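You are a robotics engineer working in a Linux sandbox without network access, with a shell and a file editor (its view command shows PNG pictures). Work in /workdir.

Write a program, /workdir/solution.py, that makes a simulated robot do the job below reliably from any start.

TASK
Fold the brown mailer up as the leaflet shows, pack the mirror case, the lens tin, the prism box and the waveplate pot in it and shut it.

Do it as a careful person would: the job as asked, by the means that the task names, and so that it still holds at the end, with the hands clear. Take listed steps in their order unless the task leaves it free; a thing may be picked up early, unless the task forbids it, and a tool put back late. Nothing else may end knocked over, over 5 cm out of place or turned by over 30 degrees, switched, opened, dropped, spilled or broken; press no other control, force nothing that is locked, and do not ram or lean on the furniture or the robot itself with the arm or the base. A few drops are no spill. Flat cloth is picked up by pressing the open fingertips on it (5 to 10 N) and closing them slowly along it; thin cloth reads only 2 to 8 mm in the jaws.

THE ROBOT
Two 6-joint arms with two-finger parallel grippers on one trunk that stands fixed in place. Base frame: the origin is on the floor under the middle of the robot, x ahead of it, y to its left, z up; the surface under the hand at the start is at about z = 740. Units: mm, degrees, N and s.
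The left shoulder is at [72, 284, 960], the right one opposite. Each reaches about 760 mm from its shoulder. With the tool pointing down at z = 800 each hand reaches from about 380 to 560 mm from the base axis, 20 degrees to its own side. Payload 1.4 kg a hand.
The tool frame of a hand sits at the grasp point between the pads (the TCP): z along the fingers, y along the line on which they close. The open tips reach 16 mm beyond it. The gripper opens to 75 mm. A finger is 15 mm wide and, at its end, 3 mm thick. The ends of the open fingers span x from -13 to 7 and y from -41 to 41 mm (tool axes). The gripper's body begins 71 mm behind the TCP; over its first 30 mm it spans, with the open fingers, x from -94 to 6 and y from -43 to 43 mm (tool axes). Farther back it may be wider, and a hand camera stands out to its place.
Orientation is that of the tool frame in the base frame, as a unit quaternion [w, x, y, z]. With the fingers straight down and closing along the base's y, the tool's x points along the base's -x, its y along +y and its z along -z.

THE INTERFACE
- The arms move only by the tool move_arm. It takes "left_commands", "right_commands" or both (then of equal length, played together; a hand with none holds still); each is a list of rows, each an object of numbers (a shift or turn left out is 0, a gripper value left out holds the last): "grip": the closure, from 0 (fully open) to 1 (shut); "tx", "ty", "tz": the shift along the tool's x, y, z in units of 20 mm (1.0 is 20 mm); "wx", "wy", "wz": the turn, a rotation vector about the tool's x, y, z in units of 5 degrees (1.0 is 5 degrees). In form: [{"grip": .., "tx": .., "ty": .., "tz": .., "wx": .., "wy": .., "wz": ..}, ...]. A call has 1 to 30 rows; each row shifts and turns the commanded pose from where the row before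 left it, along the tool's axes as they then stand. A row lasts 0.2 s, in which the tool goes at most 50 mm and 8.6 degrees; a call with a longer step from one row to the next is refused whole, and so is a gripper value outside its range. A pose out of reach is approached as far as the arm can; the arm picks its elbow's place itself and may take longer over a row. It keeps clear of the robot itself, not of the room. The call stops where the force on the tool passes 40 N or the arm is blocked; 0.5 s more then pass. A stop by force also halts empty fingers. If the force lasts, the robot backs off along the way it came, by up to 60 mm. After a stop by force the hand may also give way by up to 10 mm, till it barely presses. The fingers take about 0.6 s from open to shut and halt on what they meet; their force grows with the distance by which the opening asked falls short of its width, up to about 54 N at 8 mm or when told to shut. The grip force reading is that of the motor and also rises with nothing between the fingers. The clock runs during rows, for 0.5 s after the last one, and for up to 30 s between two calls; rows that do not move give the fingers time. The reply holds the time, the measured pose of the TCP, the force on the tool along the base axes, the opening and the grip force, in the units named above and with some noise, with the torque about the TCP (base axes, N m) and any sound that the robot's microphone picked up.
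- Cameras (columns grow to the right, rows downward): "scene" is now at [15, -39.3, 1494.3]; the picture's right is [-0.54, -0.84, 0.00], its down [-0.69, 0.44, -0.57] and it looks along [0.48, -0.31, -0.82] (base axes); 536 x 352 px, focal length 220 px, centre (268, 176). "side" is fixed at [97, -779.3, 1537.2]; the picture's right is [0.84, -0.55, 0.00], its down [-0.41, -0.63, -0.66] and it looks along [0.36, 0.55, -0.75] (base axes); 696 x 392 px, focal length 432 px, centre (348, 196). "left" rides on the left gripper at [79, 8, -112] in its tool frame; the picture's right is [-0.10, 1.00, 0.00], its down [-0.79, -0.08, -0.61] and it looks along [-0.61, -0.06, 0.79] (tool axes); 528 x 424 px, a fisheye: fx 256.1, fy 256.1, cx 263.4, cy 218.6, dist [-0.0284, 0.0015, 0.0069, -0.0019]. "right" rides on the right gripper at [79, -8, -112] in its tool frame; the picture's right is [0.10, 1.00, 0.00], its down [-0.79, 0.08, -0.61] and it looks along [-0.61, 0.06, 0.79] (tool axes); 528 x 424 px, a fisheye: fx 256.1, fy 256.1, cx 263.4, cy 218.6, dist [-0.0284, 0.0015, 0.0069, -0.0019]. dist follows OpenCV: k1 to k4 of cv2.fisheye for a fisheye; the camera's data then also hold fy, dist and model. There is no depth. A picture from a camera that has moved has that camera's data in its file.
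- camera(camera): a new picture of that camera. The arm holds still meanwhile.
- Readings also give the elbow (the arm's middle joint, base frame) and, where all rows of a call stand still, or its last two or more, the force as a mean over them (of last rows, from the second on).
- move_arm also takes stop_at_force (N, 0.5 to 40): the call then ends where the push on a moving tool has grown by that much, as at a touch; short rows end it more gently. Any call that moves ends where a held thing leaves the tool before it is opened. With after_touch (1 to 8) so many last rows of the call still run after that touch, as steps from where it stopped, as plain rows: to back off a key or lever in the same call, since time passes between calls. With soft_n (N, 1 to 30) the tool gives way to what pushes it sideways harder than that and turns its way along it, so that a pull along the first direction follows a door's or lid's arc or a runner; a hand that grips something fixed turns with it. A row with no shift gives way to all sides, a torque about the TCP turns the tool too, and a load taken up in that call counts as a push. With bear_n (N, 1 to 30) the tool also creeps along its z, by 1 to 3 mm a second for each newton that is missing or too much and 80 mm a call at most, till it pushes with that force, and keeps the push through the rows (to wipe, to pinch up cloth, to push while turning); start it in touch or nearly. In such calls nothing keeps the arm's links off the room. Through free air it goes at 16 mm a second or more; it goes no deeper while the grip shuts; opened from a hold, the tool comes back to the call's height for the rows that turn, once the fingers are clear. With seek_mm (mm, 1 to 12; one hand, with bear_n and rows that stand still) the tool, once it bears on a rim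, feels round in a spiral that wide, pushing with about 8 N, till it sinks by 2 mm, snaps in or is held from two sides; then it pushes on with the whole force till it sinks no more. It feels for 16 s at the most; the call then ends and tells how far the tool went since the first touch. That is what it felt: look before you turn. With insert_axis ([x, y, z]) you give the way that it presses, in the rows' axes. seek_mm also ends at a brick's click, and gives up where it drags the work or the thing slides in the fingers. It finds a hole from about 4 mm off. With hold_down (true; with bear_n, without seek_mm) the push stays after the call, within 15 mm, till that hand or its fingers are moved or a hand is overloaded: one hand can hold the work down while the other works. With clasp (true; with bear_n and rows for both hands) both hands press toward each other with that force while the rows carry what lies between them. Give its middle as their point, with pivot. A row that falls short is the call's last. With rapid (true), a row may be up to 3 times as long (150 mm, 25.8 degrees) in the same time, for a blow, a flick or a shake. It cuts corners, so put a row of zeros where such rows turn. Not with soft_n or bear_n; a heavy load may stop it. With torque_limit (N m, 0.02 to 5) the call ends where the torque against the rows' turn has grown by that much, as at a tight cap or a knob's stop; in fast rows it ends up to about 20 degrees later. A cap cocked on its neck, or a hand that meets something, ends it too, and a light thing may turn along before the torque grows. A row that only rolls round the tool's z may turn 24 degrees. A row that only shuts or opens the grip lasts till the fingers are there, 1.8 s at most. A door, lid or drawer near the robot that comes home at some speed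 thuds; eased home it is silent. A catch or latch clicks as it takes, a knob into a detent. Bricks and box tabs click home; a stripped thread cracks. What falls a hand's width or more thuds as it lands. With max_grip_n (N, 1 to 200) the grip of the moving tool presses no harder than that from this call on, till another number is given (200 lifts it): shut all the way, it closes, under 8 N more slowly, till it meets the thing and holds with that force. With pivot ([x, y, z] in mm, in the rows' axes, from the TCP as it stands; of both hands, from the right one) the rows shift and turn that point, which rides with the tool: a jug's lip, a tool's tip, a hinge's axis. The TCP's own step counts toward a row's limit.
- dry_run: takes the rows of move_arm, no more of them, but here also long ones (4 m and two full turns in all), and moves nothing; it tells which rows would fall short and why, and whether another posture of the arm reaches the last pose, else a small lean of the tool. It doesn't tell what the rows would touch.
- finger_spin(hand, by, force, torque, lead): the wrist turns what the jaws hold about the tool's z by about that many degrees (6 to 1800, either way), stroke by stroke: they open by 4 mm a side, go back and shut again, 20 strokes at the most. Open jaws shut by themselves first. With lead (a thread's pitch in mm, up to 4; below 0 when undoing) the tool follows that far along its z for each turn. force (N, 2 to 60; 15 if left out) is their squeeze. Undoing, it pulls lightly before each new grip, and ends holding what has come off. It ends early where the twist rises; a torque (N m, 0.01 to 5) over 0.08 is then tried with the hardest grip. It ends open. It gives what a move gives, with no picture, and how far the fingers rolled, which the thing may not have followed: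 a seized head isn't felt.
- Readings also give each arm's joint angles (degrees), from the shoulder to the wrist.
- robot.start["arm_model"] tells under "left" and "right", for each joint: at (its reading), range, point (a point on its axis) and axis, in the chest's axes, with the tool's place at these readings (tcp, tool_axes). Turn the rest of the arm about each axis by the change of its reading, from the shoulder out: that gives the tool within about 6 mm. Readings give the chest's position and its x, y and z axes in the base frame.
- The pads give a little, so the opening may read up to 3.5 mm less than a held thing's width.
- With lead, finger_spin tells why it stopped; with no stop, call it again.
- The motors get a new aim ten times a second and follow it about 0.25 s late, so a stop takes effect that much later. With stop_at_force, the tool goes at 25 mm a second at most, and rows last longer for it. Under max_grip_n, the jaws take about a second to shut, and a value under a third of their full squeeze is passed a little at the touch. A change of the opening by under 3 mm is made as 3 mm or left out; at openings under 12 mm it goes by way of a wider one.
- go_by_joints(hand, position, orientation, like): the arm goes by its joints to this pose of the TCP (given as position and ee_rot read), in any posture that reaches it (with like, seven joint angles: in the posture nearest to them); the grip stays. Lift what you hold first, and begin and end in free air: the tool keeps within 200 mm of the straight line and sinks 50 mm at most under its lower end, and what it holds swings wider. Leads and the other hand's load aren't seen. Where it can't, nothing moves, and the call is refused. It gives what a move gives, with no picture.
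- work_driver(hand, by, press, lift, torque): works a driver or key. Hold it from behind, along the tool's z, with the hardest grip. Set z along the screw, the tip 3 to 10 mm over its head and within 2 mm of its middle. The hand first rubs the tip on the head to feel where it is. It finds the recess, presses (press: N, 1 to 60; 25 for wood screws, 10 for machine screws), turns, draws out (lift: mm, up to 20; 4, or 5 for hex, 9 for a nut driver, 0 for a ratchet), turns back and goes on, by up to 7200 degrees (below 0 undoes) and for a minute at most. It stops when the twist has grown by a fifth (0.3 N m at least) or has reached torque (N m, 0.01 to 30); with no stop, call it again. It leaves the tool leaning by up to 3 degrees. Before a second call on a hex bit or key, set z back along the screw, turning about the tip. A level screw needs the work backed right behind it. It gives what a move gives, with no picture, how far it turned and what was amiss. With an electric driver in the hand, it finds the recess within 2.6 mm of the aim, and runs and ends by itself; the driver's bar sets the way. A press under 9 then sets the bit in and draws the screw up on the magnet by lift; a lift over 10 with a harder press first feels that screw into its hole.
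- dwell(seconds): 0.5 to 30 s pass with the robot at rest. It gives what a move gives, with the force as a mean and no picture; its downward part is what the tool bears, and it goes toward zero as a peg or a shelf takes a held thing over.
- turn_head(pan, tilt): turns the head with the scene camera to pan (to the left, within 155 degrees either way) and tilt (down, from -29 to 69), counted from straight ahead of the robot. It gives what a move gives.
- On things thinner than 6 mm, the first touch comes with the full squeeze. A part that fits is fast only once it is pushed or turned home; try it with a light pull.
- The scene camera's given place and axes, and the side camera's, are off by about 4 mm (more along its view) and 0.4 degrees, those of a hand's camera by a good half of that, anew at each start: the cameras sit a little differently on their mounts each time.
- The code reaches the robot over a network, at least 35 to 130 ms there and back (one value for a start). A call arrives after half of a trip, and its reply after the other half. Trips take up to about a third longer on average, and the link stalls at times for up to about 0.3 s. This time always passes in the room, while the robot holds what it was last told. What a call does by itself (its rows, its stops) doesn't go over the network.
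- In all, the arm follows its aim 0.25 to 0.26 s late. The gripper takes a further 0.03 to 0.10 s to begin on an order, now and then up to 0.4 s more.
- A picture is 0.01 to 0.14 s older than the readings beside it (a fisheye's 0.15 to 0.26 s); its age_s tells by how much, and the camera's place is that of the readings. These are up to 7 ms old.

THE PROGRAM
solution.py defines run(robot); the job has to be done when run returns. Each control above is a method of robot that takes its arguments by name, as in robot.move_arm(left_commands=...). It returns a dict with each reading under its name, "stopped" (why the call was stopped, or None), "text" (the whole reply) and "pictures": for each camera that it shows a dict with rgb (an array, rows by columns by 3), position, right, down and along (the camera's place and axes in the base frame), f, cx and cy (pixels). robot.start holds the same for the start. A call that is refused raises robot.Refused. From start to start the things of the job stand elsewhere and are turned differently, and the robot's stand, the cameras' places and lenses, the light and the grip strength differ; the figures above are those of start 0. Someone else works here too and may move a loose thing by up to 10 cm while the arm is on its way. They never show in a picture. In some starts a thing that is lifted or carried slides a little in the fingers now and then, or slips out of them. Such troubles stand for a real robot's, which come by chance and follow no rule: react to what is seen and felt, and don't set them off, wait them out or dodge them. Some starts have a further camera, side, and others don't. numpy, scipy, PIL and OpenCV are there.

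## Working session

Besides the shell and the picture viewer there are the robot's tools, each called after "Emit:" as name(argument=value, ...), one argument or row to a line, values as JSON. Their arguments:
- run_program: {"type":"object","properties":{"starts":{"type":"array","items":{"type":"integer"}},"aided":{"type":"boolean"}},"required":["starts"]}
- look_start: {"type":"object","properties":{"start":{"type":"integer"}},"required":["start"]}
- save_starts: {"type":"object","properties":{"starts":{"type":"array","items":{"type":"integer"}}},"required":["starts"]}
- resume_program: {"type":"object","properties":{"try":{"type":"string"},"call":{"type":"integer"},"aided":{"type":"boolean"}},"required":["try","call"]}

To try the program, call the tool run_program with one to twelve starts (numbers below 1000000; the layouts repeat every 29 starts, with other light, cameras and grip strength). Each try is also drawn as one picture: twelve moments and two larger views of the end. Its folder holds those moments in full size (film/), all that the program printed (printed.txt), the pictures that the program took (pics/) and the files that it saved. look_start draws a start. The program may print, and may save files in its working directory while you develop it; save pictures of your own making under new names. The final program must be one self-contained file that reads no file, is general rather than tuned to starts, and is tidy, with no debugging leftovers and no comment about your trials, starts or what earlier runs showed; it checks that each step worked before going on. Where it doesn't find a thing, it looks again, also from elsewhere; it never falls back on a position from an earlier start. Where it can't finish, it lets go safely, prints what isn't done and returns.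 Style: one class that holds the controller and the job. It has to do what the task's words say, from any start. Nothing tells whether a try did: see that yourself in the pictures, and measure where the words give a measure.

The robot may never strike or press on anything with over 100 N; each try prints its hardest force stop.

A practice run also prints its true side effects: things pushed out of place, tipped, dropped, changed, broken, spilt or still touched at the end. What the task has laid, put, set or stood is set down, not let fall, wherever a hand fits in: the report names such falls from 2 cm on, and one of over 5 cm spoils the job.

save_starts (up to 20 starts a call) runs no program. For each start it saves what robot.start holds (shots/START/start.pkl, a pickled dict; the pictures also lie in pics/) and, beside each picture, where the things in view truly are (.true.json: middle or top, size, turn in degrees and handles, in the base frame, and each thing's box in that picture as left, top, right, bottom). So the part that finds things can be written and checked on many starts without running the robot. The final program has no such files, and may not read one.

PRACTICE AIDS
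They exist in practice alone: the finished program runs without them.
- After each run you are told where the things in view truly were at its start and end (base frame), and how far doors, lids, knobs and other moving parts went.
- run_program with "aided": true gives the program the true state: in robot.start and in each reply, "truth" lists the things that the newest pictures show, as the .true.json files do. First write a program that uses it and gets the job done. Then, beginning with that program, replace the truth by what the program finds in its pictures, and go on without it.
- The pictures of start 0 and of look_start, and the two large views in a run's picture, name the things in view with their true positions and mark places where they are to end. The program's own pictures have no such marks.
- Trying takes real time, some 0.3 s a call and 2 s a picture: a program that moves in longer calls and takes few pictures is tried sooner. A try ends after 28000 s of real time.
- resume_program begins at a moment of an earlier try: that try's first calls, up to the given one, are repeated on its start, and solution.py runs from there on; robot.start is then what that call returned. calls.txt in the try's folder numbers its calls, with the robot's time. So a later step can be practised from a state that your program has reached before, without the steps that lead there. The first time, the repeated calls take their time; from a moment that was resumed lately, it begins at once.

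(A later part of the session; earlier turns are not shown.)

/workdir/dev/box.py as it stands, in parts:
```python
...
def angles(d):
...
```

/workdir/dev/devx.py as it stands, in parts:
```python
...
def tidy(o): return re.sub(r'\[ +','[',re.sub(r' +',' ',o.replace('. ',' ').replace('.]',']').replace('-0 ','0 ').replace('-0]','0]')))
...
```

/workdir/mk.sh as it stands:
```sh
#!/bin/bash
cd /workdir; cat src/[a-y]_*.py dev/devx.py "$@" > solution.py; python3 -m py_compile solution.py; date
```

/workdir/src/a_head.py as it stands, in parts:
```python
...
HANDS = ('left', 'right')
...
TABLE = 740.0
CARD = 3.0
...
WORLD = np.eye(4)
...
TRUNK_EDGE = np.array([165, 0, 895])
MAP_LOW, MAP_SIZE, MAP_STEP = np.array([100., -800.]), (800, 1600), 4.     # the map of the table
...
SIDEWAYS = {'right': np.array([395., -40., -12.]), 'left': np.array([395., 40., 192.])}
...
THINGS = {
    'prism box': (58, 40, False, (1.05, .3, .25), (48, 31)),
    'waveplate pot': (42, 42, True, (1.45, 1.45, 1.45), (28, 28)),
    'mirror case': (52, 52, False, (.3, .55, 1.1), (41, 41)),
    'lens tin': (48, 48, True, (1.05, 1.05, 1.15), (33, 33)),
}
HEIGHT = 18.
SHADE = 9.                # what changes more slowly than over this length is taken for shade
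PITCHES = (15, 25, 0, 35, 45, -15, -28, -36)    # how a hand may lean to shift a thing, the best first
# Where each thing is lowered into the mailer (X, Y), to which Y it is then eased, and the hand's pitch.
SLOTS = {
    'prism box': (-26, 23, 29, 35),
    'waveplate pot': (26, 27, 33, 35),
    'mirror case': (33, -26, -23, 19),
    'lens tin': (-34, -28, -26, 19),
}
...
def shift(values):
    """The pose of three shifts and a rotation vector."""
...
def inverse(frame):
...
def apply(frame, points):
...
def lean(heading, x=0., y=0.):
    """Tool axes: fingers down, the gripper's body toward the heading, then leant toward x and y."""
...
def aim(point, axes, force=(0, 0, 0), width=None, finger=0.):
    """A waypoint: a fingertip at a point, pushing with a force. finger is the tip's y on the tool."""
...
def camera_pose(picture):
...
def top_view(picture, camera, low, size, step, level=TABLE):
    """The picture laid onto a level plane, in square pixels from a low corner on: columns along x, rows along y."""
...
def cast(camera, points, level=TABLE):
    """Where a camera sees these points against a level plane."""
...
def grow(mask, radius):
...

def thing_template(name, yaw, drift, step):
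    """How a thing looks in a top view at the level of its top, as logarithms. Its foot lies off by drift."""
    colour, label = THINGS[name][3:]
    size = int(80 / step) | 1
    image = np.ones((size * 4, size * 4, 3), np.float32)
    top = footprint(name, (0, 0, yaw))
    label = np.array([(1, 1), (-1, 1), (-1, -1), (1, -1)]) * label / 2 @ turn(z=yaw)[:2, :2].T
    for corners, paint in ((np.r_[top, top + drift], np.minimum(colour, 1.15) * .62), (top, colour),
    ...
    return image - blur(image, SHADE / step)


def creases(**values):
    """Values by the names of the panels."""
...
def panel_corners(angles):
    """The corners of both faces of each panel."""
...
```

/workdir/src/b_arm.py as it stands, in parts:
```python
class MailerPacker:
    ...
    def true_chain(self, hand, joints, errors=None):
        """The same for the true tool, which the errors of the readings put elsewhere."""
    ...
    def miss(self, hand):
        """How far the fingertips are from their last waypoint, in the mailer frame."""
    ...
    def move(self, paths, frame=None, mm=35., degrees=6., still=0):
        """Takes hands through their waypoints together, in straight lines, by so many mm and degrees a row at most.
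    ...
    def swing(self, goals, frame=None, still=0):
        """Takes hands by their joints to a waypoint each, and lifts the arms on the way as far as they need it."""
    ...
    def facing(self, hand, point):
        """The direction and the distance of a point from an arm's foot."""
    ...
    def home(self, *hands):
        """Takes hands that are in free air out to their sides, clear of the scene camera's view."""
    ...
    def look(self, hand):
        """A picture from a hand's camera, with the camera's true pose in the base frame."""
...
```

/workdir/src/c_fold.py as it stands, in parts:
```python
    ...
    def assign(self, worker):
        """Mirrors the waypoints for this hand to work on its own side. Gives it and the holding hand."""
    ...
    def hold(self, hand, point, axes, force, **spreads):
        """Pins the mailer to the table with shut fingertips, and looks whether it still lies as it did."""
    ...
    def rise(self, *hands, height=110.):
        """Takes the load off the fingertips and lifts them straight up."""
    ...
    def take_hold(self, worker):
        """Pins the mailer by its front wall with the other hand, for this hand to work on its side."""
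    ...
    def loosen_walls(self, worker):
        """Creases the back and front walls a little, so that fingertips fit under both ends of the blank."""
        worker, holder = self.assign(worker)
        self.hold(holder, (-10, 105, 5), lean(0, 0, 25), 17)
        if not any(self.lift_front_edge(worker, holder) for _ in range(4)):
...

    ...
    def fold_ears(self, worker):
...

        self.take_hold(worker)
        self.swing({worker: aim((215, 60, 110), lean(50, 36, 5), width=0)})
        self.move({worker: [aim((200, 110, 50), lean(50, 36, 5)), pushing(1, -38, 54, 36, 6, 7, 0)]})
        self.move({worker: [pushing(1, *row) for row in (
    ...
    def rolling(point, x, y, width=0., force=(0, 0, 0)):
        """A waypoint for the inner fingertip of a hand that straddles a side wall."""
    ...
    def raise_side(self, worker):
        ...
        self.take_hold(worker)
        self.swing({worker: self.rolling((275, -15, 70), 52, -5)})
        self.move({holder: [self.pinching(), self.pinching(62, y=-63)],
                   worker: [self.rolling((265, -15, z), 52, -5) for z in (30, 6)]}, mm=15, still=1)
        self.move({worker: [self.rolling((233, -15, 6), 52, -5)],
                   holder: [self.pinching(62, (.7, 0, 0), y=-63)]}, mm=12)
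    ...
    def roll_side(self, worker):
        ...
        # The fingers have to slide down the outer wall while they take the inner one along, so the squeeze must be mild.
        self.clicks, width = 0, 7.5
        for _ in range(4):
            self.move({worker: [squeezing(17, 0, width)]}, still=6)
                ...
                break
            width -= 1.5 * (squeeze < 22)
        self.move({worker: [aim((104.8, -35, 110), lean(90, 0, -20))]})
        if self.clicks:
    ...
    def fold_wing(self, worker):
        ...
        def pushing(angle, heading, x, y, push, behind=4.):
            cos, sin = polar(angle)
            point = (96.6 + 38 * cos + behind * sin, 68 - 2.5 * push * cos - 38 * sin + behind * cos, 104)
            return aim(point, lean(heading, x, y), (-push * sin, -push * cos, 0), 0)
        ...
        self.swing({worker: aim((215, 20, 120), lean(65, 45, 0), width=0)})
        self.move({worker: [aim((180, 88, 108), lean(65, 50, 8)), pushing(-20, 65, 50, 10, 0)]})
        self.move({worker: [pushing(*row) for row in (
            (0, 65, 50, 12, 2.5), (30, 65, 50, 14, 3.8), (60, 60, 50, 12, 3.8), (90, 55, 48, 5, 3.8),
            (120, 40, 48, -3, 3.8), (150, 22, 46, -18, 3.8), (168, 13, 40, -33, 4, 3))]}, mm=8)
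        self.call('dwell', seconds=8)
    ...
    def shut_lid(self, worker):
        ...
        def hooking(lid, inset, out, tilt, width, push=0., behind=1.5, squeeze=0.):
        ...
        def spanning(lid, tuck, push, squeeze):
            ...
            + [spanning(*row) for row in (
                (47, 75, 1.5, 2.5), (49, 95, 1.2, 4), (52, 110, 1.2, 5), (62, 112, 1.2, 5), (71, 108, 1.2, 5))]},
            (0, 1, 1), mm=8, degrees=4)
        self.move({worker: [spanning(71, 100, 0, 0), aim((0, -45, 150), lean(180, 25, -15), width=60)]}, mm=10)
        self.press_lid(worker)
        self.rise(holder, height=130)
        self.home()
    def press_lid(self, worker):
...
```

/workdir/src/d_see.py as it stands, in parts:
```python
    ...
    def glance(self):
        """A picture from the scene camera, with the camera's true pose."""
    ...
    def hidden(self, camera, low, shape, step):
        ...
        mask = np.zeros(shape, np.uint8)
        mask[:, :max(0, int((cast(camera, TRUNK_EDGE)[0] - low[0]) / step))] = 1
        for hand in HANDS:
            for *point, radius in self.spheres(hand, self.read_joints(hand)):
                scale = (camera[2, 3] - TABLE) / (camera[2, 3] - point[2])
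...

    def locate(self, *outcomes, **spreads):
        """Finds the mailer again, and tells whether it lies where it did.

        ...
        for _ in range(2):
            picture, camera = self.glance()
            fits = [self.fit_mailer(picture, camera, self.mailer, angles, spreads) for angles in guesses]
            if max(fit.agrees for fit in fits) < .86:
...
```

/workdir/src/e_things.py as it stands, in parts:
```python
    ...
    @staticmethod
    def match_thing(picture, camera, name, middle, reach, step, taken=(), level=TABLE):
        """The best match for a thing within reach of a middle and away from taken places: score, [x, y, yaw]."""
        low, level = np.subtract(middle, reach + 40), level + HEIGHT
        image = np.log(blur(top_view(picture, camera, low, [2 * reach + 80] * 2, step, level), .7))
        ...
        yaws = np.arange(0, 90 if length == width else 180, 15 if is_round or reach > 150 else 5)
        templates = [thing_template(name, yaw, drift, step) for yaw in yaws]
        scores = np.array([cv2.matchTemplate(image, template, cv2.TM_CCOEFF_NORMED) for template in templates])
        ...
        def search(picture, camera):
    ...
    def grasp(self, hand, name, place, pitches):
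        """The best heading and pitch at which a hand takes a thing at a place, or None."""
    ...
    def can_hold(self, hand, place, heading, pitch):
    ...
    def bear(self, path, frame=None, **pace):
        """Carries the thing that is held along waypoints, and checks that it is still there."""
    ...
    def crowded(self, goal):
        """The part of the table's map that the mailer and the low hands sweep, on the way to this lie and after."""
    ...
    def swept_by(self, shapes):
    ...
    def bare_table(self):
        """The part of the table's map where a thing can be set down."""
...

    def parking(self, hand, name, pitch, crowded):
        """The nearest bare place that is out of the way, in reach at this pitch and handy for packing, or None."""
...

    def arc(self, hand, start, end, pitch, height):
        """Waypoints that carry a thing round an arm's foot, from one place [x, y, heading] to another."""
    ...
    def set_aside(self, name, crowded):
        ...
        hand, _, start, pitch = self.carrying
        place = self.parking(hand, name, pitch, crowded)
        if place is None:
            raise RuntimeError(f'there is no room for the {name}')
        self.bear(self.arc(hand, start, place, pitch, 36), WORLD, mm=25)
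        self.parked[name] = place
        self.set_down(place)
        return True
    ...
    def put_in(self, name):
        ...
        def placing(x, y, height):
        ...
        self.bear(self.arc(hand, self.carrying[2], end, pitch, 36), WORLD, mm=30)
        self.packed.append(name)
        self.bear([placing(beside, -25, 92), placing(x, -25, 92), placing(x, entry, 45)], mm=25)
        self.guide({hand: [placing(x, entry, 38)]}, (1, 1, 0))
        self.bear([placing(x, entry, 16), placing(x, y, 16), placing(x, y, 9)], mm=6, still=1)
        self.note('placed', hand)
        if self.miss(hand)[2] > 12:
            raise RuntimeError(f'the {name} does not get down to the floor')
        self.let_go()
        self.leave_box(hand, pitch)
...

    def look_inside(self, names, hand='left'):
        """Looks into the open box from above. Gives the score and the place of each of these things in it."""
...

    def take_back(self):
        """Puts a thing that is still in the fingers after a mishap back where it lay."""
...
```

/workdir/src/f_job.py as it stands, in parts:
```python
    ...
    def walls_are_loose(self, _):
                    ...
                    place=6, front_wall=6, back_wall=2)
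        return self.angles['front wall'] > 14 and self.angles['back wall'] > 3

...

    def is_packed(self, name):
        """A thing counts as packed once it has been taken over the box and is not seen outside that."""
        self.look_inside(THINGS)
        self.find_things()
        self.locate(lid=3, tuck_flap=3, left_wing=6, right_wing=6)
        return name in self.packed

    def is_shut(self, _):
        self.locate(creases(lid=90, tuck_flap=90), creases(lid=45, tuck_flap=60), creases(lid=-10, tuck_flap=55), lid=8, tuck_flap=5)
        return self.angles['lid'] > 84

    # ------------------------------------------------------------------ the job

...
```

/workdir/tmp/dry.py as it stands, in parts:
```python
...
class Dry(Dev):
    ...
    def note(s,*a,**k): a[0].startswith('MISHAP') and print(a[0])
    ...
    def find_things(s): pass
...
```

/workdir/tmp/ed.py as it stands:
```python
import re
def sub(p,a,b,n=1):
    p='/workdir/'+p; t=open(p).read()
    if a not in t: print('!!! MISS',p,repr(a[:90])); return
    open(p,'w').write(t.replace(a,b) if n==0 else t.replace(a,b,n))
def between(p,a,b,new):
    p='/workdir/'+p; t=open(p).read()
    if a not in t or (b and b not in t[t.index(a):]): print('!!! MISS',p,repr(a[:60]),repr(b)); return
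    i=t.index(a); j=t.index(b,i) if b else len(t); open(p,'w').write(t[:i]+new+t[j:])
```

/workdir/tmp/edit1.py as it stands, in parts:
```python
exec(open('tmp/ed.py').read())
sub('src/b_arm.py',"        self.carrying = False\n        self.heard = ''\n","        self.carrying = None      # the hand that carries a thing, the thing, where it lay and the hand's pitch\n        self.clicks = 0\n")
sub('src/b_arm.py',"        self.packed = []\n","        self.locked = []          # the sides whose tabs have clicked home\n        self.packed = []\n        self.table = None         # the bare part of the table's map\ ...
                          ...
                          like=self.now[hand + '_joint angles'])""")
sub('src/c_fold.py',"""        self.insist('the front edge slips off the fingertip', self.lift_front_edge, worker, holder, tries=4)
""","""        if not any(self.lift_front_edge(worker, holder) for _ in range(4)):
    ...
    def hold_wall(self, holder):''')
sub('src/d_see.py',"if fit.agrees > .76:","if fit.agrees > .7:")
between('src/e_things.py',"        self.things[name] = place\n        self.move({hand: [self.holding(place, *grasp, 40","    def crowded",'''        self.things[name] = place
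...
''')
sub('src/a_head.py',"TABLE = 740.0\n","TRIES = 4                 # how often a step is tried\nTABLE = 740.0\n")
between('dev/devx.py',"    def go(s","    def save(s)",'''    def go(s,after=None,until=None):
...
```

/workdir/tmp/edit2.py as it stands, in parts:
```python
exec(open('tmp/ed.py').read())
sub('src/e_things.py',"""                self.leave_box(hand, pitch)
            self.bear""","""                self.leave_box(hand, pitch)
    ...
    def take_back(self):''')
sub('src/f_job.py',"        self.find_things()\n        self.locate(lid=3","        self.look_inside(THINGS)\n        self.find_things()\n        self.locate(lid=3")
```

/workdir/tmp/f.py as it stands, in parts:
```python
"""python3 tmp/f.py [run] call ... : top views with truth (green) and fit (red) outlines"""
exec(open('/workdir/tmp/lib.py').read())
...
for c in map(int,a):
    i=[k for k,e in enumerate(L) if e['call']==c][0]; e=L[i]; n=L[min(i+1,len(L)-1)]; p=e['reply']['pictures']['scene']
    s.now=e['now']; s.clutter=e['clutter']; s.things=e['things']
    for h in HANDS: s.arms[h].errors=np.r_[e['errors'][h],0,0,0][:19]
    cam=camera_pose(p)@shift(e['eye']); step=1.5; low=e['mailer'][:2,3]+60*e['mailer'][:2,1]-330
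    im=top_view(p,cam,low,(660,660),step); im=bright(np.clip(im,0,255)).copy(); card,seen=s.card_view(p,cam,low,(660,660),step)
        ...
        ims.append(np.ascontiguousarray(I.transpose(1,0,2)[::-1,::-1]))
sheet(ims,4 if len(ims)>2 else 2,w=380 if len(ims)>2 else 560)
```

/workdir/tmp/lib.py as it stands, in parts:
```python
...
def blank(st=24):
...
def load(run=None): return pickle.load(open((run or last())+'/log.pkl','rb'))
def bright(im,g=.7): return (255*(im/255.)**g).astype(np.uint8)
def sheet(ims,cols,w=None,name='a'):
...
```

```bash
cd /workdir && cat > tmp/e1.py <<'E'
exec(open('/workdir/tmp/ed.py').read())
F='src/c_fold.py'; J='src/f_job.py'; S='src/d_see.py'; T='src/e_things.py'; H='src/a_head.py'; B='src/b_arm.py'
# A
sub(J,"return self.angles['front wall'] > 14 and self.angles['back wall'] > 3","return self.angles['front wall'] > 14")
sub(F,"""        worker, holder = self.assign(worker)
        self.hold(holder, (-10, 105, 5)""","""        if self.angles.get('front wall', 0) > 14:
            return
        worker, holder = self.assign(worker)
        self.hold(holder, (-10, 105, 5)""")
# B
sub(F,"""(47, 75, 1.5, 2.5), (49, 95, 1.2, 4), (52, 110, 1.2, 5), (62, 112, 1.2, 5), (71, 108, 1.2, 5))]},
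            (0, 1, 1), mm=8, degrees=4)
        self.move({worker: [spanning(71, 100, 0, 0), aim((0, -45, 150), lean(180, 25, -15), width=60)]}, mm=10)
        self.press_lid(worker)
""","""(47, 75, 1.5, 2.5), (49, 95, 1.2, 4), (52, 110, 1.2, 5), (62, 112, 1.2, 5), (71, 108, 2, 5))]
            + [hooking(*row) for row in ((73, 46, 25, 12, 56, 2.8), (76, 46, 25, 0, 75, 3.2), (86, 46, 25, -5, 75, 5))]},
            (0, 1, 1), mm=8, degrees=4)
        self.rise(worker, height=140)
        self.press_lid(worker)
""")
sub(S,"""        mask[:, :max(0, int((cast(camera, TRUNK_EDGE)[0] - low[0]) / step))] = 1
        for hand in HANDS:
""","""        from_head = camera[2, 3] > TABLE + 500
        mask[:, :max(0, int(((cast(camera, TRUNK_EDGE) if from_head else TRUNK_EDGE)[0] - low[0]) / step))] = 1
        for hand in HANDS if from_head else ():
""")
sub(S,"def locate(self, *outcomes, **spreads):\n        \"\"\"Finds the mailer again, and tells whether it lies where it did.","def locate(self, *outcomes, hand=None, **spreads):\n        \"\"\"Finds the mailer again, with the scene camera or a hand's, and tells whether it lies where it did.")
sub(S,"""            picture, camera = self.glance()
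            fits =""","""            picture, camera = self.look(hand) if hand else self.glance()
            fits =""")
between(J,"    def is_shut","    # ------------------------------------------------------------------ the job",'''    def is_shut(self, worker):
        """From the head a lid that is half open looks like a shut one, so a hand looks from the side."""
        outcomes = [creases(lid=lid, tuck_flap=tuck) for lid, tuck in ((90, 90), (75, 97), (47, 67), (-10, 55))]
        self.locate(*outcomes, lid=4, tuck_flap=5)
        self.assign(worker)
        self.swing({worker: aim((210, 40, 160), lean(90, 45), width=75)}, still=2)
        self.locate(*outcomes, hand=worker, place=4, lid=8, tuck_flap=5)
        self.home(worker)
        return self.angles['lid'] > 87

''')
# C
sub(F,"point = (96.6 + 38 * cos + behind * sin, 68 - 2.5 * push * cos - 38 * sin + behind * cos, 104)","point = (96.6 + 36 * cos + behind * sin, 68 - 2.5 * push * cos - 36 * sin + behind * cos, 111)")
sub(F,"aim((180, 88, 108), lean(65, 50, 8))","aim((180, 88, 114), lean(65, 50, 8))")
sub(F,"""(0, 65, 50, 12, 2.5), (30, 65, 50, 14, 3.8), (60, 60, 50, 12, 3.8), (90, 55, 48, 5, 3.8),
            (120, 40, 48, -3, 3.8), (150, 22, 46, -18, 3.8), (168, 13, 40, -33, 4, 3))""","""(0, 65, 50, 12, 2.5), (30, 65, 50, 14, 4), (60, 60, 50, 12, 4), (90, 55, 48, 5, 4),
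            (120, 40, 48, -3, 4), (150, 22, 46, -18, 4), (168, 13, 40, -33, 4.2, 3))""")
# D
sub(F,"""        self.take_hold(worker)
        self.swing({worker: self.rolling((275, -15, 80), 48, -8)})""","""        self.take_hold(worker)
        self.clicks = 0
        self.swing({worker: self.rolling((275, -15, 80), 48, -8)})""")
sub(F,"""        self.clicks, width = 0, 7.5
        for _ in range(4):""","""        width = 7.5
        for _ in range(10):""")
sub(F,"            width -= 1.5 * (squeeze < 22)\n","            width = np.clip(width + (.6 if squeeze > 24 else -1.1), 3, 9.3)\n")
# E
sub(F,"self.swing({worker: self.rolling((275, -15, 70), 52, -5)})","self.swing({worker: self.rolling((275, -22, 70), 52, -5)})")
sub(F,"self.rolling((265, -15, z), 52, -5) for z in (30, 6)","self.rolling((265, -22, z), 52, -5) for z in (30, 8.5)")
sub(F,"self.rolling((233, -15, 6), 52, -5)","self.rolling((233, -22, 8.5), 52, -5)")
# G
between(H,"    'prism box': (-26, 23, 29, 35)","}\n","""    'prism box': (-26, 24, 35, 35),
    'waveplate pot': (26, 28, 36, 35),
    'mirror case': (33, -27, -23, 19),
    'lens tin': (-34, -31, -26, 19),
""")
E
python3 tmp/e1.py; cat tmp/g1.py | head -40; grep -v "things {" runs/064_start8/notes.txt | head -30 | cut -c1-200
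```

```text
exec(open('/workdir/tmp/lay.py').read().split("if __name__")[0])
import time
s=blank(0); t=time.time()
for st in range(29):
    T=truth(st); s.things={k:np.r_[T[k]['centre'][:2],T[k]['yaw']].astype(float) for k in THINGS}; o=[]
    for k,p in s.things.items():
        h=s.nearer_hand(k); g=s.grasp(h,k,p,PITCHES); r=s.grasp(h,k,p,[SLOTS[k][3]])
        if g is None or g[1]!=15 or r is None: o.append(f"{k[:4]} {p} "+('NONE' if g is None else f'h{wrap(g[0]):.0f} p{g[1]}')+('' if r else ' notready'))
    if o: print(st,o)
print(time.time()-t)
for (x,y,z,hd),h in product(SEARCH_VIEWS,HANDS): print(s.reaches(h,aim((x,-SIDE[h]*y,z),lean(-SIDE[h]*hd))),end=' ')
 fit 0.96 #6 d=2,2,-0
 fit 0.96 #27 d=2,2,-0
cal True [array([-0.2, -0.1, 0.3, 0.6, -0.1, 2.4]), array([-0.3, -0.3, 0.3, 4.3, -1.2, 0.2])] eye [-0.7 2.9 3.2 0.3 0.2 0 ] gauge [-1.4 -0.2 0 ] res mm [1.1 0.7 1.1 0.8 1 0.7 0.8 1.1]
 fit 0.96 #29 d=-0,0,-0
== state 0 find the blank call 29
see mirror case 0.82 [0.8 1.7 0.2] #49 d=-0,0,0 true-est [-0.1 -0.8] z749 yaw -118 tilt 0
guide [1 1 0] #51 d=-0,0,0 | l [-307 143 27] e[0 -2 -1] F[2 0 0] w74.9
down #52 d=-0,0,0 | l [244 229 747] e[0 -2 -1] F[1 0 1] w74.9
see prism box 0.69 [0.7 -4.5 1.4] #79 d=-0,0,0 true-est [-2.8 2.3] z749 yaw -9 tilt 0
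guide [1 0 -1] #81 d=-0,0,0 | r [140 -208 29] e[0 -1 1] F[0 0 1] w64.0
down #82 d=-0,0,0 | r [191 -336 748] e[-2 0 0] F[-1 -1 -1] w64.0
MISHAP clear the table: there is no room for the prism box #84 d=-0,0,-0
 fit 0.96 #100 d=-1,0,-0
RETRY clear the table #100
see lens tin 0.66 [0.1 0.1 -0.8] #120 d=-1,0,0 true-est [0.3 -0.2] z749 yaw 110 tilt 0
guide [2 1 0] #122 d=-1,0,0 | l [-192 244 28] e[0 -3 0] F[-1 0 1] w71.8
down #123 d=-1,0,0 | l [392 188 748] e[-1 -2 0] F[0 1 1] w71.8
 fit 0.96 #268 d=-1,0,-0
RETRY clear the table #268
 fit 0.96 #423 d=-1,0,-0
RETRY clear the table #423
 fit 0.96 #578 d=-1,0,-0
RETRY clear the table #578
ABORT #578 RuntimeError('could not clear the table') go:1820
end #580 d=-1,0,-0
```

```bash
cd /workdir && cat > tmp/v.py <<'E'
exec(open('/workdir/tmp/lib.py').read())
L=load('/workdir/runs/064_start8'); s=blank(8); s.__dict__.update(pickle.load(open('/workdir/runs/064_start8/0.pkl','rb')))
e=[e for e in L if e['call']<=78 and e['name']=='camera' and 'scene' in e['reply']['pictures']]
e0=[x for x in e if x['call']<45][0 if 0 else -1]
s.now=e[-1]['now']; s.things=[x for x in L if x['call']==80][0]['things']; print(s.things); print([x for x in L if x['call']==260][0]['things'])
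ee=[x for x in e if x['call']<48][-1]
s.glance=lambda:(ee['reply']['pictures']['scene'],camera_pose(ee['reply']['pictures']['scene'])@shift(s.eye_error)); s.now=ee['now']
s.table=s.bare_table(); cr=s.crowded(SIDEWAYS[s.first])
p,cam=s.glance(); im=bright(np.clip(top_view(p,cam,MAP_LOW,MAP_SIZE,MAP_STEP),0,255)).copy()
for m,c in ((s.table,(0,255,0)),(cr,(255,0,0))): cv2.drawContours(im,cv2.findContours(m.astype(np.uint8),cv2.RETR_LIST,1)[0],-1,c,1)
for pitch in (-36,-28,-15,0,15):
    print(pitch,[d for d in range(100,500,20) if s.can_hold('right',np.array([60+d*np.cos(-.25),-300+d*np.sin(-.25)]),-14,pitch)])
sheet([np.ascontiguousarray(im.transpose(1,0,2)[::-1,::-1])],1,w=1000)
E
python3 tmp/v.py; grep "things {" runs/064_start8/notes.txt | sed -n '8,22p' | cut -c1-100
```

```text
{'waveplate pot': array([ 305.9, -446.6,   24.7]), 'mirror case': array([372. , 433.7,  25.2]), 'lens tin': array([392.5, 189.8,  19.6]), 'prism box': array([ 193.2, -335.4,  171.5])}
{'waveplate pot': array([ 305.8, -446.6,   23.8]), 'mirror case': array([372. , 433.7,  25. ]), 'lens tin': array([465.5, 421.3,  56.2]), 'prism box': array([ 185.7, -331.9,  168.3])}
-36 [140, 160, 180, 200, 220]
-28 [140, 160, 180, 200, 220, 240, 260, 280]
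-15 [180, 200, 220, 240, 260, 280, 300, 320, 340, 360]
0 [240, 260, 280, 300, 320, 340, 360, 380, 400, 420, 440, 460, 480]
15 [260, 280, 300, 320, 340, 360, 380, 400, 420, 440, 460, 480]
things {'pris': 0.76} #75 d=-0,0,-0
things {'wave': 0.84, 'mirr': 0.8, 'lens': 0.71, 'pris': 0.45} #104 d=-1,0,-0
things {'pris': 0.49} #106 d=-1,0,-0
things {'pris': 0.45} #111 d=-1,0,-0
things {'pris': 0.76} #115 d=-1,0,-0
things {'wave': 0.84, 'mirr': 0.8, 'lens': 0.63, 'pris': 0.44} #135 d=-1,0,-0
things {'pris': 0.48} #137 d=-1,0,-0
things {'pris': 0.44} #142 d=-1,0,-0
things {'pris': 0.75} #146 d=-1,0,-0
things {'wave': 0.83, 'mirr': 0.8, 'lens': 0.63, 'pris': 0.43} #152 d=-1,0,-0
things {'pris': 0.46} #154 d=-1,0,-0
things {'pris': 0.44} #159 d=-1,0,-0
things {'pris': 0.76} #163 d=-1,0,-0
things {'wave': 0.84, 'mirr': 0.81, 'lens': 0.63, 'pris': 0.45} #169 d=-1,0,-0
things {'pris': 0.51} #171 d=-1,0,-0
```

View /workdir/tmp/a.png

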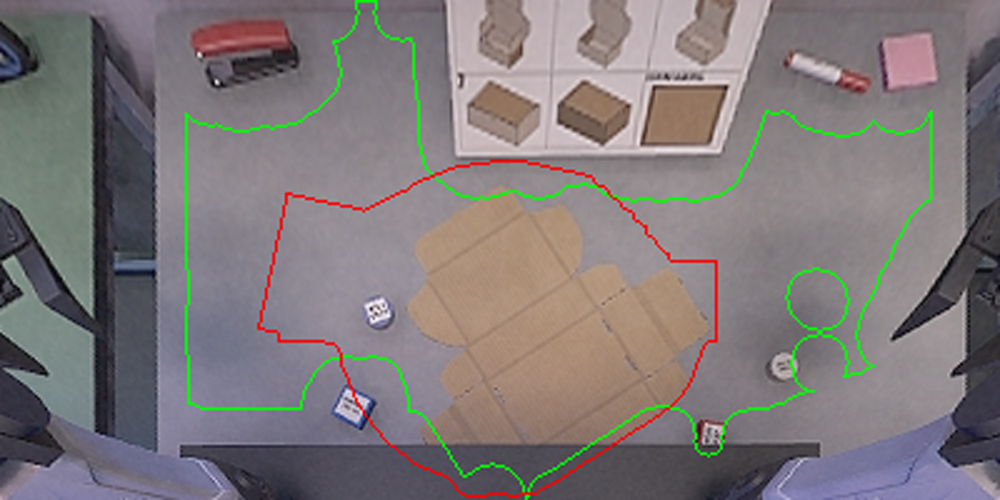

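```bash
cd /workdir && cat > tmp/e1.py <<'E'
exec(open('/workdir/tmp/ed.py').read())
F='src/c_fold.py'; J='src/f_job.py'; S='src/d_see.py'; T='src/e_things.py'; H='src/a_head.py'; B='src/b_arm.py'
sub(H,"def thing_template(name, yaw, drift, step):","def thing_template(name, yaw, drift, step, ground):")
sub(H,"image = np.ones((size * 4, size * 4, 3), np.float32)","image = np.full((size * 4, size * 4, 3), ground, np.float32)")
sub(H,"HEIGHT = 18.\n","HEIGHT = 18.\nBROWN = (1.2, .85, .55)   # the card's colour against the table's\n")
sub(T,"taken=(), level=TABLE):","taken=(), inside=False):")
sub(T,"low, level = np.subtract(middle, reach + 40), level + HEIGHT","low, level = np.subtract(middle, reach + 40), TABLE + inside * CARD + HEIGHT")
sub(T,"thing_template(name, yaw, drift, step) for","thing_template(name, yaw, drift, step, BROWN if inside else 1) for")
between(T,"    def parking(","    def arc(",'''    def parking(self, hand, name, pitch, crowded, pitches):
        """The nearest bare place in reach at this pitch from which a thing can be taken again at other pitches, or None."""
        spots = MAP_LOW + MAP_STEP * np.argwhere(self.table & ~grow(crowded, 50 / MAP_STEP))[::7, ::-1]
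        for other, place in self.things.items():
            spots = spots[(other == name) | (np.hypot(*(spots - place[:2]).T) > 90)]
        bearings, distances = self.facing(hand, spots)
        costs = np.hypot(*(spots - self.things[name][:2]).T) + 3 * np.maximum(np.abs(distances - 385 - pitch / 2) - 50, 0)
        best = [index for index in np.argsort(costs) if distances[index] < 470 + 6.5 * pitch][:400:5]
        for twist, index in product((0, 45, -45), best):
            place = np.r_[spots[index], bearings[index] + twist]
            if self.can_hold(hand, place, place[2], pitch) and self.grasp(hand, name, place, pitches):
                return place
        return None

''')
sub(T,"""        place = self.parking(hand, name, pitch, crowded)
        if place is None:
            raise RuntimeError(f'there is no room for the {name}')
        self.bear(self.arc(hand, start, place, pitch, 36), WORLD, mm=25)
        self.parked[name] = place
""","""        place = self.parking(hand, name, pitch, crowded, [SLOTS[name][3]])
        if place is not None:
            self.parked[name] = place
        else:
            covered = self.swept_by([apply(self.mailer, np.concatenate(panel_corners(self.angles)))])
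            place = self.parking(hand, name, pitch, covered, PITCHES[:PITCHES.index(pitch) or 1])
        if place is None:
            raise RuntimeError(f'there is no room for the {name}')
        self.bear(self.arc(hand, start, place, pitch, 36), WORLD, mm=25)
""")
E
python3 tmp/e1.py; cat >> tmp/v.py <<'E'
import time; t=time.time()
cov=s.swept_by([apply(s.mailer, np.concatenate(panel_corners({})))])
for pitch in (-28,-36):
    print(s.parking('right','prism box',pitch,cr,[35]), s.parking('right','prism box',pitch,cov,PITCHES[:PITCHES.index(pitch)]),time.time()-t)
E
python3 tmp/v.py | tail -2
cat > tmp/v2.py <<'E'
exec(open('/workdir/tmp/lib.py').read())
s=blank(2)
for run in ('064_start2','064_start3','062_start12'):
    L=load('/workdir/runs/'+run); N=open(f'/workdir/runs/{run}/notes.txt').read().split('\n')
    for c in sorted({int(re.search(r'#(\d+)',l)[1]) for l in N if l.startswith('inside')}):
        e=[e for e in L if e['call']==c-1][0]; p=e['reply']['pictures']['left']
        cam=s.true_chain('left',p['joints'],e['errors']['left'])[0]@p['mount']@shift(e['errors']['left'][10:16]); M=e['mailer']; o=[]
        for n in THINGS:
            sc,pl=s.match_thing(p,cam,n,M[:2,3],85,1.5,inside=True); t=np.array(e['T'][n]['centre'])
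            o.append(f"{n[:4]} {sc:.2f} "+(f"IN {np.hypot(*(t[:2]-pl[:2])):.0f}" if np.hypot(*(t[:2]-M[:2,3]))<100 else f"-- {apply(inverse(M),[*pl[:2],0])[:2].round()}"))
        print(run[-7:],c,tidy(' | '.join(o)))
E
python3 tmp/v2.py
```

```text
None [ 264.  -360.   -16.4] 0.15314722061157227
None [ 264.  -360.   -16.4] 0.30484795570373535
_start2 376 pris 0.80 IN 3 | wave 0.28 -- [-26 22] | mirr 0.31 -- [43 82] | lens 0.30 -- [-26 23]
_start2 405 pris 0.71 IN 3 | wave 0.68 IN 3 | mirr 0.30 -- [28 35] | lens 0.52 -- [28 34]
_start2 434 pris 0.69 IN 4 | wave 0.65 IN 3 | mirr 0.61 IN 2 | lens 0.47 -- [27 36]
_start2 463 pris 0.68 IN 3 | wave 0.65 IN 3 | mirr 0.63 IN 3 | lens 0.52 IN 4
_start3 463 pris 0.82 IN 2 | wave 0.24 -- [-26 22] | mirr 0.33 -- [-8 83] | lens 0.28 -- [-25 23]
_start3 494 pris 0.82 IN 2 | wave 0.25 -- [-26 28] | mirr 0.33 -- [-8 83] | lens 0.28 -- [-25 23]
_start3 523 pris 0.73 IN 2 | wave 0.67 IN 3 | mirr 0.31 -- [-46 83] | lens 0.54 -- [27 29]
_start3 552 pris 0.71 IN 2 | wave 0.64 IN 2 | mirr 0.58 IN 0 | lens 0.52 -- [28 30]
_start3 594 pris 0.68 IN 2 | wave 0.64 IN 2 | mirr 0.59 IN 0 | lens 0.53 -- [27 28]
_start3 636 pris 0.71 IN 2 | wave 0.62 IN 2 | mirr 0.59 IN 0 | lens 0.51 -- [28 28]
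_start3 665 pris 0.57 IN 1 | wave 0.62 IN 2 | mirr 0.58 IN 0 | lens 0.56 IN 2
start12 376 pris 0.84 IN 4 | wave 0.28 -- [-25 20] | mirr 0.32 -- [-5 83] | lens 0.30 -- [-24 22]
start12 405 pris 0.73 IN 3 | wave 0.71 IN 3 | mirr 0.33 -- [27 34] | lens 0.57 -- [26 33]
start12 434 pris 0.74 IN 3 | wave 0.65 IN 3 | mirr 0.58 IN 2 | lens 0.52 -- [27 37]
start12 463 pris 0.68 IN 3 | wave 0.65 IN 3 | mirr 0.55 IN 2 | lens 0.52 IN 88
```

```bash
cd /workdir && cat > tmp/e1.py <<'E'
exec(open('/workdir/tmp/ed.py').read())
F='src/c_fold.py'; J='src/f_job.py'; S='src/d_see.py'; T='src/e_things.py'; H='src/a_head.py'; B='src/b_arm.py'
between(T,"    def look_inside(","    def take_back(",'''    def look_inside(self, hand='left'):
        """Looks into the open box from above. Gives the places of the packed things that are seen in it."""
        self.side, found = 1, {}
        self.swing({hand: aim((-190, -45, 115), lean(90), width=75)})
        self.move({hand: [aim((0, -45, 115), lean(90))]}, still=2)
        picture, camera = self.look(hand)
        self.move({hand: [aim((-190, -45, 115), lean(90))]})
        for name in self.packed:
            score, place = self.match_thing(picture, camera, name, self.mailer[:2, 3], 85, 1.5, found.values(), inside=True)
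            self.note(f'inside {name} {score:.2f}', thing=(name, place))
            if score > .43:
                found[name] = place
        return found

''')
between(J,"    def is_packed(","    def is_shut(",'''    def is_packed(self, name):
        """A thing that has been taken over the box is packed if it is seen in there, or else nowhere outside."""
        if name not in self.look_inside():
            self.find_things()
        self.home()
        self.locate(lid=3, tuck_flap=3, left_wing=6, right_wing=6)
        return name in self.packed

''')
sub(T,"""        self.packed.append(name)
""","""        self.packed.append(name)
        del self.things[name]
""")
sub(T,"""        self.bear([placing(x, entry, 16), placing(x, y, 16), placing(x, y, 9)], mm=6, still=1)
        self.note('placed', hand)
        if self.miss(hand)[2] > 12:
            raise RuntimeError(f'the {name} does not get down to the floor')
""","""        for nudge in (0, -5, -10, 5):
            self.bear([placing(x, entry + nudge, 38), placing(x, entry + nudge, 16)], mm=6, still=1)
            if self.miss(hand)[2] < 7:
                break
            self.note('blocked', hand)
        self.bear([placing(x, y, 16), placing(x, y, 9)], mm=4, still=1)
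        self.note('placed', hand)
        if self.miss(hand)[2] > 30:
            raise RuntimeError(f'the {name} does not get down into the box')
""")
E
python3 tmp/e1.py; cat tmp/dry.py | head -50; ./res.sh 064_start3 19
```

```text
"""runs the folding steps offline on a perfect robot: reach, joint ranges and swing clearances. args: J4 error"""
exec(open('/workdir/tmp/lib.py').read())
import time
SRC=''.join(open(f).read() for f in sorted(glob.glob('/workdir/src/[a-y]_*.py'))).split('\n')
class Dry(Dev):
    def call(s,name,**kw):
        s.calls+=1
        for h,a in s.arms.items():
            T=s.chain(h,a.joints)[0]; x,y,z,w=Rotation.from_matrix(T[:3,:3]).as_quat()
            s.now={**s.now,h+'_position':T[:3,3],h+'_ee_rot':[w,x,y,z],h+'_joint angles':np.insert(a.joints,2,0),h+'_width':max(a.width,2),h+'_finger_force':10}
        s.clicks+=2; return {'stopped':None,'text':''}
    def tool(s,h): return s.true_chain(h,s.arms[h].joints)[0]
    def locate(s,*o,**k):
        s.angles.update(o[0] if o else {}); return True
    def note(s,*a,**k): a[0].startswith('MISHAP') and print(a[0])
    def remark(s,c,o):
        if c and float(o.split()[3])<0 or '-v' in sys.argv: print('   ',s.calls,sys._getframe(2).f_code.co_name,o)
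    def command(s,h,q,f,w):
        r=super().command(h,q,f,w); fr=sys._getframe(1)
        while fr.f_code.co_name in ('<dictcomp>','<listcomp>','move','swing','guide','hold','rise'): fr=fr.f_back
        g=s.trunk_gap(h,s.solve(h,r[1],q,s.chain)[0]); k=(fr.f_code.co_name,fr.f_lineno,h,'trunk')
        if g<30: s.tight[k]=min(s.tight.get(k,(99,)),(round(g),))
        lo,hi=s.safe_range(h); asked=s.solve(h,r[1],q,s.chain)[0]; l,u=s.arms[h].limits.T
        for j in range(6):
            m=min(q[j]-lo[j],hi[j]-q[j]); k=(fr.f_code.co_name,fr.f_lineno,h,j+1)
            if m<2.5 or min(asked[j]-l[j],u[j]-asked[j])<.5: s.tight[k]=min(s.tight.get(k,(99,)),(round(m,1),round(q[j]),round(asked[j])))
        return r
    def keep(s,n): pass
    def put_in(s,n): s.packed.append(n)
    def find_things(s): pass
    def match_thing(s,*a,**k): return 1,np.zeros(3)
    def look(s,h): return None,None
for first in HANDS:
    class R: start=pickle.load(open('/workdir/shots/24/start.pkl','rb'))
    s=Dry(R); s.tight={}; s.first=first; s.mailer=flat(*SIDEWAYS[first]); e=float(sys.argv[1]) if sys.argv[1:] else 0
    for h,a in s.arms.items(): a.errors[3]=e; a.errors[16:]=-(s.true_chain(h,AHEAD)[0]-s.chain(h,AHEAD)[0])[:3,3]
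    s.home(); t=time.time()
    try: s.go(2)
    except RuntimeError as e:
        import traceback; print('ABORT',e,[f'{f.name}:{f.lineno}' for f in traceback.extract_tb(e.__traceback__)])
    print(first,'time',round(time.time()-t),s.calls)
    if first=='right':
        for k,v in s.tight.items(): print('  ',k,[float(x) for x in v],SRC[k[1]-1].strip()[:100])
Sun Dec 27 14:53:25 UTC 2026
runs/064_start3
== state 19 pack the lens tin call 670
```

```bash
cd /workdir && python3 tmp/dry.py 2>&1 | cut -c1-190 | tail -30
```

```text
left time 4 238
right time 4 238
   ('shut_lid', 1109, 'left', 4) [0.0, 81.0, 81.0] self.swing({worker: aim((200, 60, 280), lean(150, 40, 0), width=75)})
```

Emit:
resume_program(
  try="064_start3",
  call=670,
  aided=true,
)

```text
start 3: the program ran to its end; ended at 1402 s after 36 calls; force stops 0; side effects: none; picture: runs/068_start3/film.png
truly, at the start (base frame, mm): brown mailer middle [418.0, -189.0, 741.0], turned -72.0 degrees; mirror case middle [323.0, 125.0, 749.0], turned 155.0 degrees; brown mailer inside top [421.0, -188.0, 743.0], turned -72.0 degrees; lens tin middle [499.0, 149.0, 749.0], turned 101.0 degrees; prism box middle [352.0, -511.0, 749.0], turned -78.0 degrees; waveplate pot middle [661.0, -354.0, 749.0], turned 134.0 degrees; brown mailer left inner wall middle [354.0, 10.0, 741.0], turned to 0.0 degrees (shut 90.0, open 0.0); brown mailer left wall top middle [365.0, -22.0, 741.0], turned to 0.0 degrees (shut 90.0, open 0.0); brown mailer left front ear middle [284.0, -90.0, 741.0], turned to -0.0 degrees (shut 90.0, open 0.0); brown mailer left outer wall middle [375.0, -56.0, 741.0], turned to 0.0 degrees (shut 90.0, open 0.0); brown mailer front wall middle [324.0, -219.0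, 741.0], turned to 0.0 degrees (shut 90.0, open 0.0); brown mailer right front ear middle [366.0, -347.0, 741.0], turned to -0.0 degrees (shut 90.0, open 0.0); brown mailer left back ear middle [469.0, -31.0, 741.0], turned to 0.0 degrees (shut 90.0, open 0.0); brown mailer right outer wall middle [460.0, -322.0, 741.0], turned to 0.0 degrees (shut 90.0, open 0.0); brown mailer right wall top middle [471.0, -356.0, 741.0], turned to 0.0 degrees (shut 90.0, open 0.0); brown mailer right inner wall middle [481.0, -388.0, 741.0], turned to 0.0 degrees (shut 90.0, open 0.0)
truly, at the end (base frame, mm): brown mailer middle [378.0, 2.0, 741.0], turned -89.0 degrees; mirror case middle [352.0, -32.0, 752.0], turned -180.0 degrees; brown mailer inside top [382.0, 2.0, 743.0], turned -89.0 degrees; prism box middle [404.0, 28.0, 752.0], turned 1.0 degrees; waveplate pot middle [407.0, -22.0, 752.0], turned 144.0 degrees; brown mailer left wall top middle [377.0, 107.0, 805.0], turned to 79.7 degrees (shut 90.0, open 0.0); brown mailer right wall top middle [379.0, -103.0, 805.0], turned to 80.8 degrees (shut 90.0, open 0.0); brown mailer right front ear middle [342.0, -104.0, 772.0], turned to 89.6 degrees (shut 90.0, open 0.0); brown mailer left outer wall middle [377.0, 110.0, 773.0], turned to 89.7 degrees (shut 90.0, open 0.0); brown mailer left inner wall middle [377.0, 103.0, 775.0], turned to 99.6 degrees (shut 90.0, open 0.0); brown mailer right outer wall middle [379.0, -106.0, 773.0], turned to 89.6 degrees (shut 90.0, open 0.0); brown mailer right inner wall middle [379.0, -99.0, 775.0], turned to 98.4 degrees (shut 90.0, open 0.0)
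truly, parts that move: brown mailer left inner wall turns from 90 (shut) to 0 (open) degrees: 0 at the start, 0 to 110.8 on the way, 99.6 at the end; brown mailer left wall top turns from 90 (shut) to 0 (open) degrees: 0 at the start, 0 to 98.1 on the way, 79.7 at the end; brown mailer left front ear turns from 90 (shut) to 0 (open) degrees: -0 at the start, -0 to 90.9 on the way, 89.6 at the end; brown mailer left outer wall turns from 90 (shut) to 0 (open) degrees: 0 at the start, 0 to 90.4 on the way, 89.7 at the end; brown mailer front wall turns from 90 (shut) to 0 (open) degrees: 0 at the start, 0 to 89.8 on the way, 89.2 at the end; brown mailer right front ear turns from 90 (shut) to 0 (open) degrees: -0 at the start, -0 to 91.3 on the way, 89.6 at the end; brown mailer left back ear turns from 90 (shut) to 0 (open) degrees: 0 at the start, 0 to 90 on the way, 89.6 at the end; brown mailer right outer wall turns from 90 (shut) to 0 (open) degrees: 0 at the start, 0 to 90.1 on the way, 89.6 at the end
DONE 706
```

```bash
cd /workdir; ls runs | tail -3; tail -22 runs/068_start3/notes.txt | cut -c1-190; cat runs/068_start3/printed.txt | tail -5
```

```text
066_start3
067_start3
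068_start3
 ! swing right gap 5 wanted 2 lifts (0, 0)
 fit 0.93 LID~-16(-16) #674 d=-0,0,1
guide [0 2 3] #677 d=-1,1,0 LID=-5 | l [-5 39 178] e[1 -3 -4] F[-1 3 0] w75.0
guide [0 1 4] #678 d=-1,1,0 LID=18 | l [-4 -6 177] e[1 -1 -5] F[0 2 -2] w75.0
guide [0 -6 3] #680 d=-1,1,0 LID=43 | l [-6 -46 155] e[1 7 -3] F[-1 3 2] w75.0
guide [0 1 1] #682 d=-1,1,0 LID=45 | l [-3 -43 156] e[3 -2 0] F[1 -1 1] w52.5
guide [0 4 5] #684 d=-1,1,0 LID=47 TK=73 | l [-2 -38 136] e[5 -5 -6] F[1 -1 2] w52.5
guide [0 6 7] #685 d=-1,1,0 LID=50 TK=93 | l [-1 -31 123] e[5 -7 -7] F[-1 -1 2] w52.5
guide [0 9 8] #686 d=-1,1,0 LID=54 TK=108 | l [0 -25 111] e[6 -10 -9] F[2 -5 3] w52.2
guide [0 10 10] #687 d=-1,1,0 LID=63 TK=112 | l [0 -28 95] e[7 -10 -10] F[-2 -2 2] w52.2
guide [0 8 12] #688 d=-1,1,0 LID=72 | l [0 -32 80] e[7 -8 -12] F[-2 -3 2] w52.2
guide [0 0 2] #690 d=-1,1,0 LID=66 TK=102 | l [-5 -35 93] e[1 1 0] F[-1 1 6] w56.8
guide [0 -10 1] #692 d=-1,1,0 LID=74 | l [-6 -44 87] e[0 12 -2] F[-1 4 2] w75.0
guide [0 -10 3] #693 d=-1,1,0 LID=86 TK=93 | l [-4 -53 75] e[2 10 -4] F[-1 1 2] w75.0
pressed #696 d=-1,1,0 BW=91 LID=91 TK=89 | l [11 -55 63] e[11 -5 -5] F[-1 1 9] w0.0
 fit 0.92 w324/324/344/2692 LID~90(91) TK~90(89) #702 d=-0,3,1
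 fit 0.88 w1161/1140/3613/9382 LID~88(91) TK~97(89) #704 d=-3,3,1
== state 20 shut the lid call 706
DONE 706
```

```bash
cd /workdir && python3 - <<'E'
exec(open('/workdir/tmp/ed.py').read())
sub('tmp/f.py',"p=e['reply']['pictures']['scene']","hn,p=next(iter(e['reply']['pictures'].items()))")
sub('tmp/f.py',"cam=camera_pose(p)@shift(e['eye']);","cam=camera_pose(p)@shift(e['eye']) if hn=='scene' else s.true_chain(hn,p['joints'])[0]@p['mount']@shift(s.arms[hn].errors[10:16]);")
sub('tmp/f.py',"sheet(ims,4","if hn!='scene' and len(a)==1: ims.append(p['rgb'])\nsheet(ims,3 if len(ims)==3 else 4")
sub('tmp/f.py',"w=380 if len(ims)>2 else 560","w=380 if len(ims)>3 else 480")
E
python3 tmp/f.py r068 704
```

```text
(no output)
```

View /workdir/tmp/a.png

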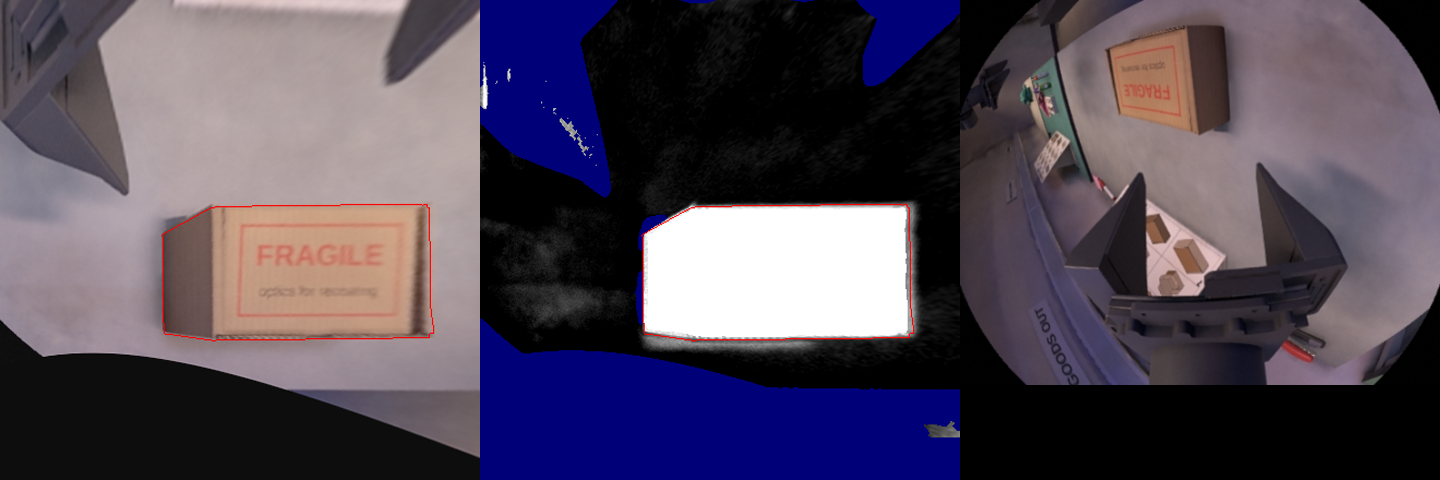

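```bash
cd /workdir && cat > tmp/e1.py <<'E'
exec(open('/workdir/tmp/ed.py').read())
F='src/c_fold.py'; J='src/f_job.py'
sub(J,"return self.angles['lid'] > 87","return self.angles['lid'] > 86")
sub(F,"""(71, 108, 2, 5))]
            + [hooking(*row) for row in ((73, 46, 25, 12, 56, 2.8), (76, 46, 25, 0, 75, 3.2), (86, 46, 25, -5, 75, 5))]},
            (0, 1, 1), mm=8, degrees=4)
""","""(71, 108, 1.5, 5))]},
            (0, 1, 1), mm=8, degrees=4)
        for row in ((75, 46, 25, 14, 56, 2.5), (79, 46, 25, 0, 75, 2.8), (87, 46, 25, -5, 75, 4)):
            self.move({worker: [hooking(*row)]}, mm=8, degrees=4)
            self.note('hooking', worker)
""")
E
python3 tmp/e1.py; echo "
def job(robot):
    d=dev(robot,'runs/064_start2/20'); d.note('start'); print(d.is_shut('left')); d.go('19')" > dev/e36.py; ./mk.sh dev/e36.py
```

```text
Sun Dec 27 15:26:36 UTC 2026
```

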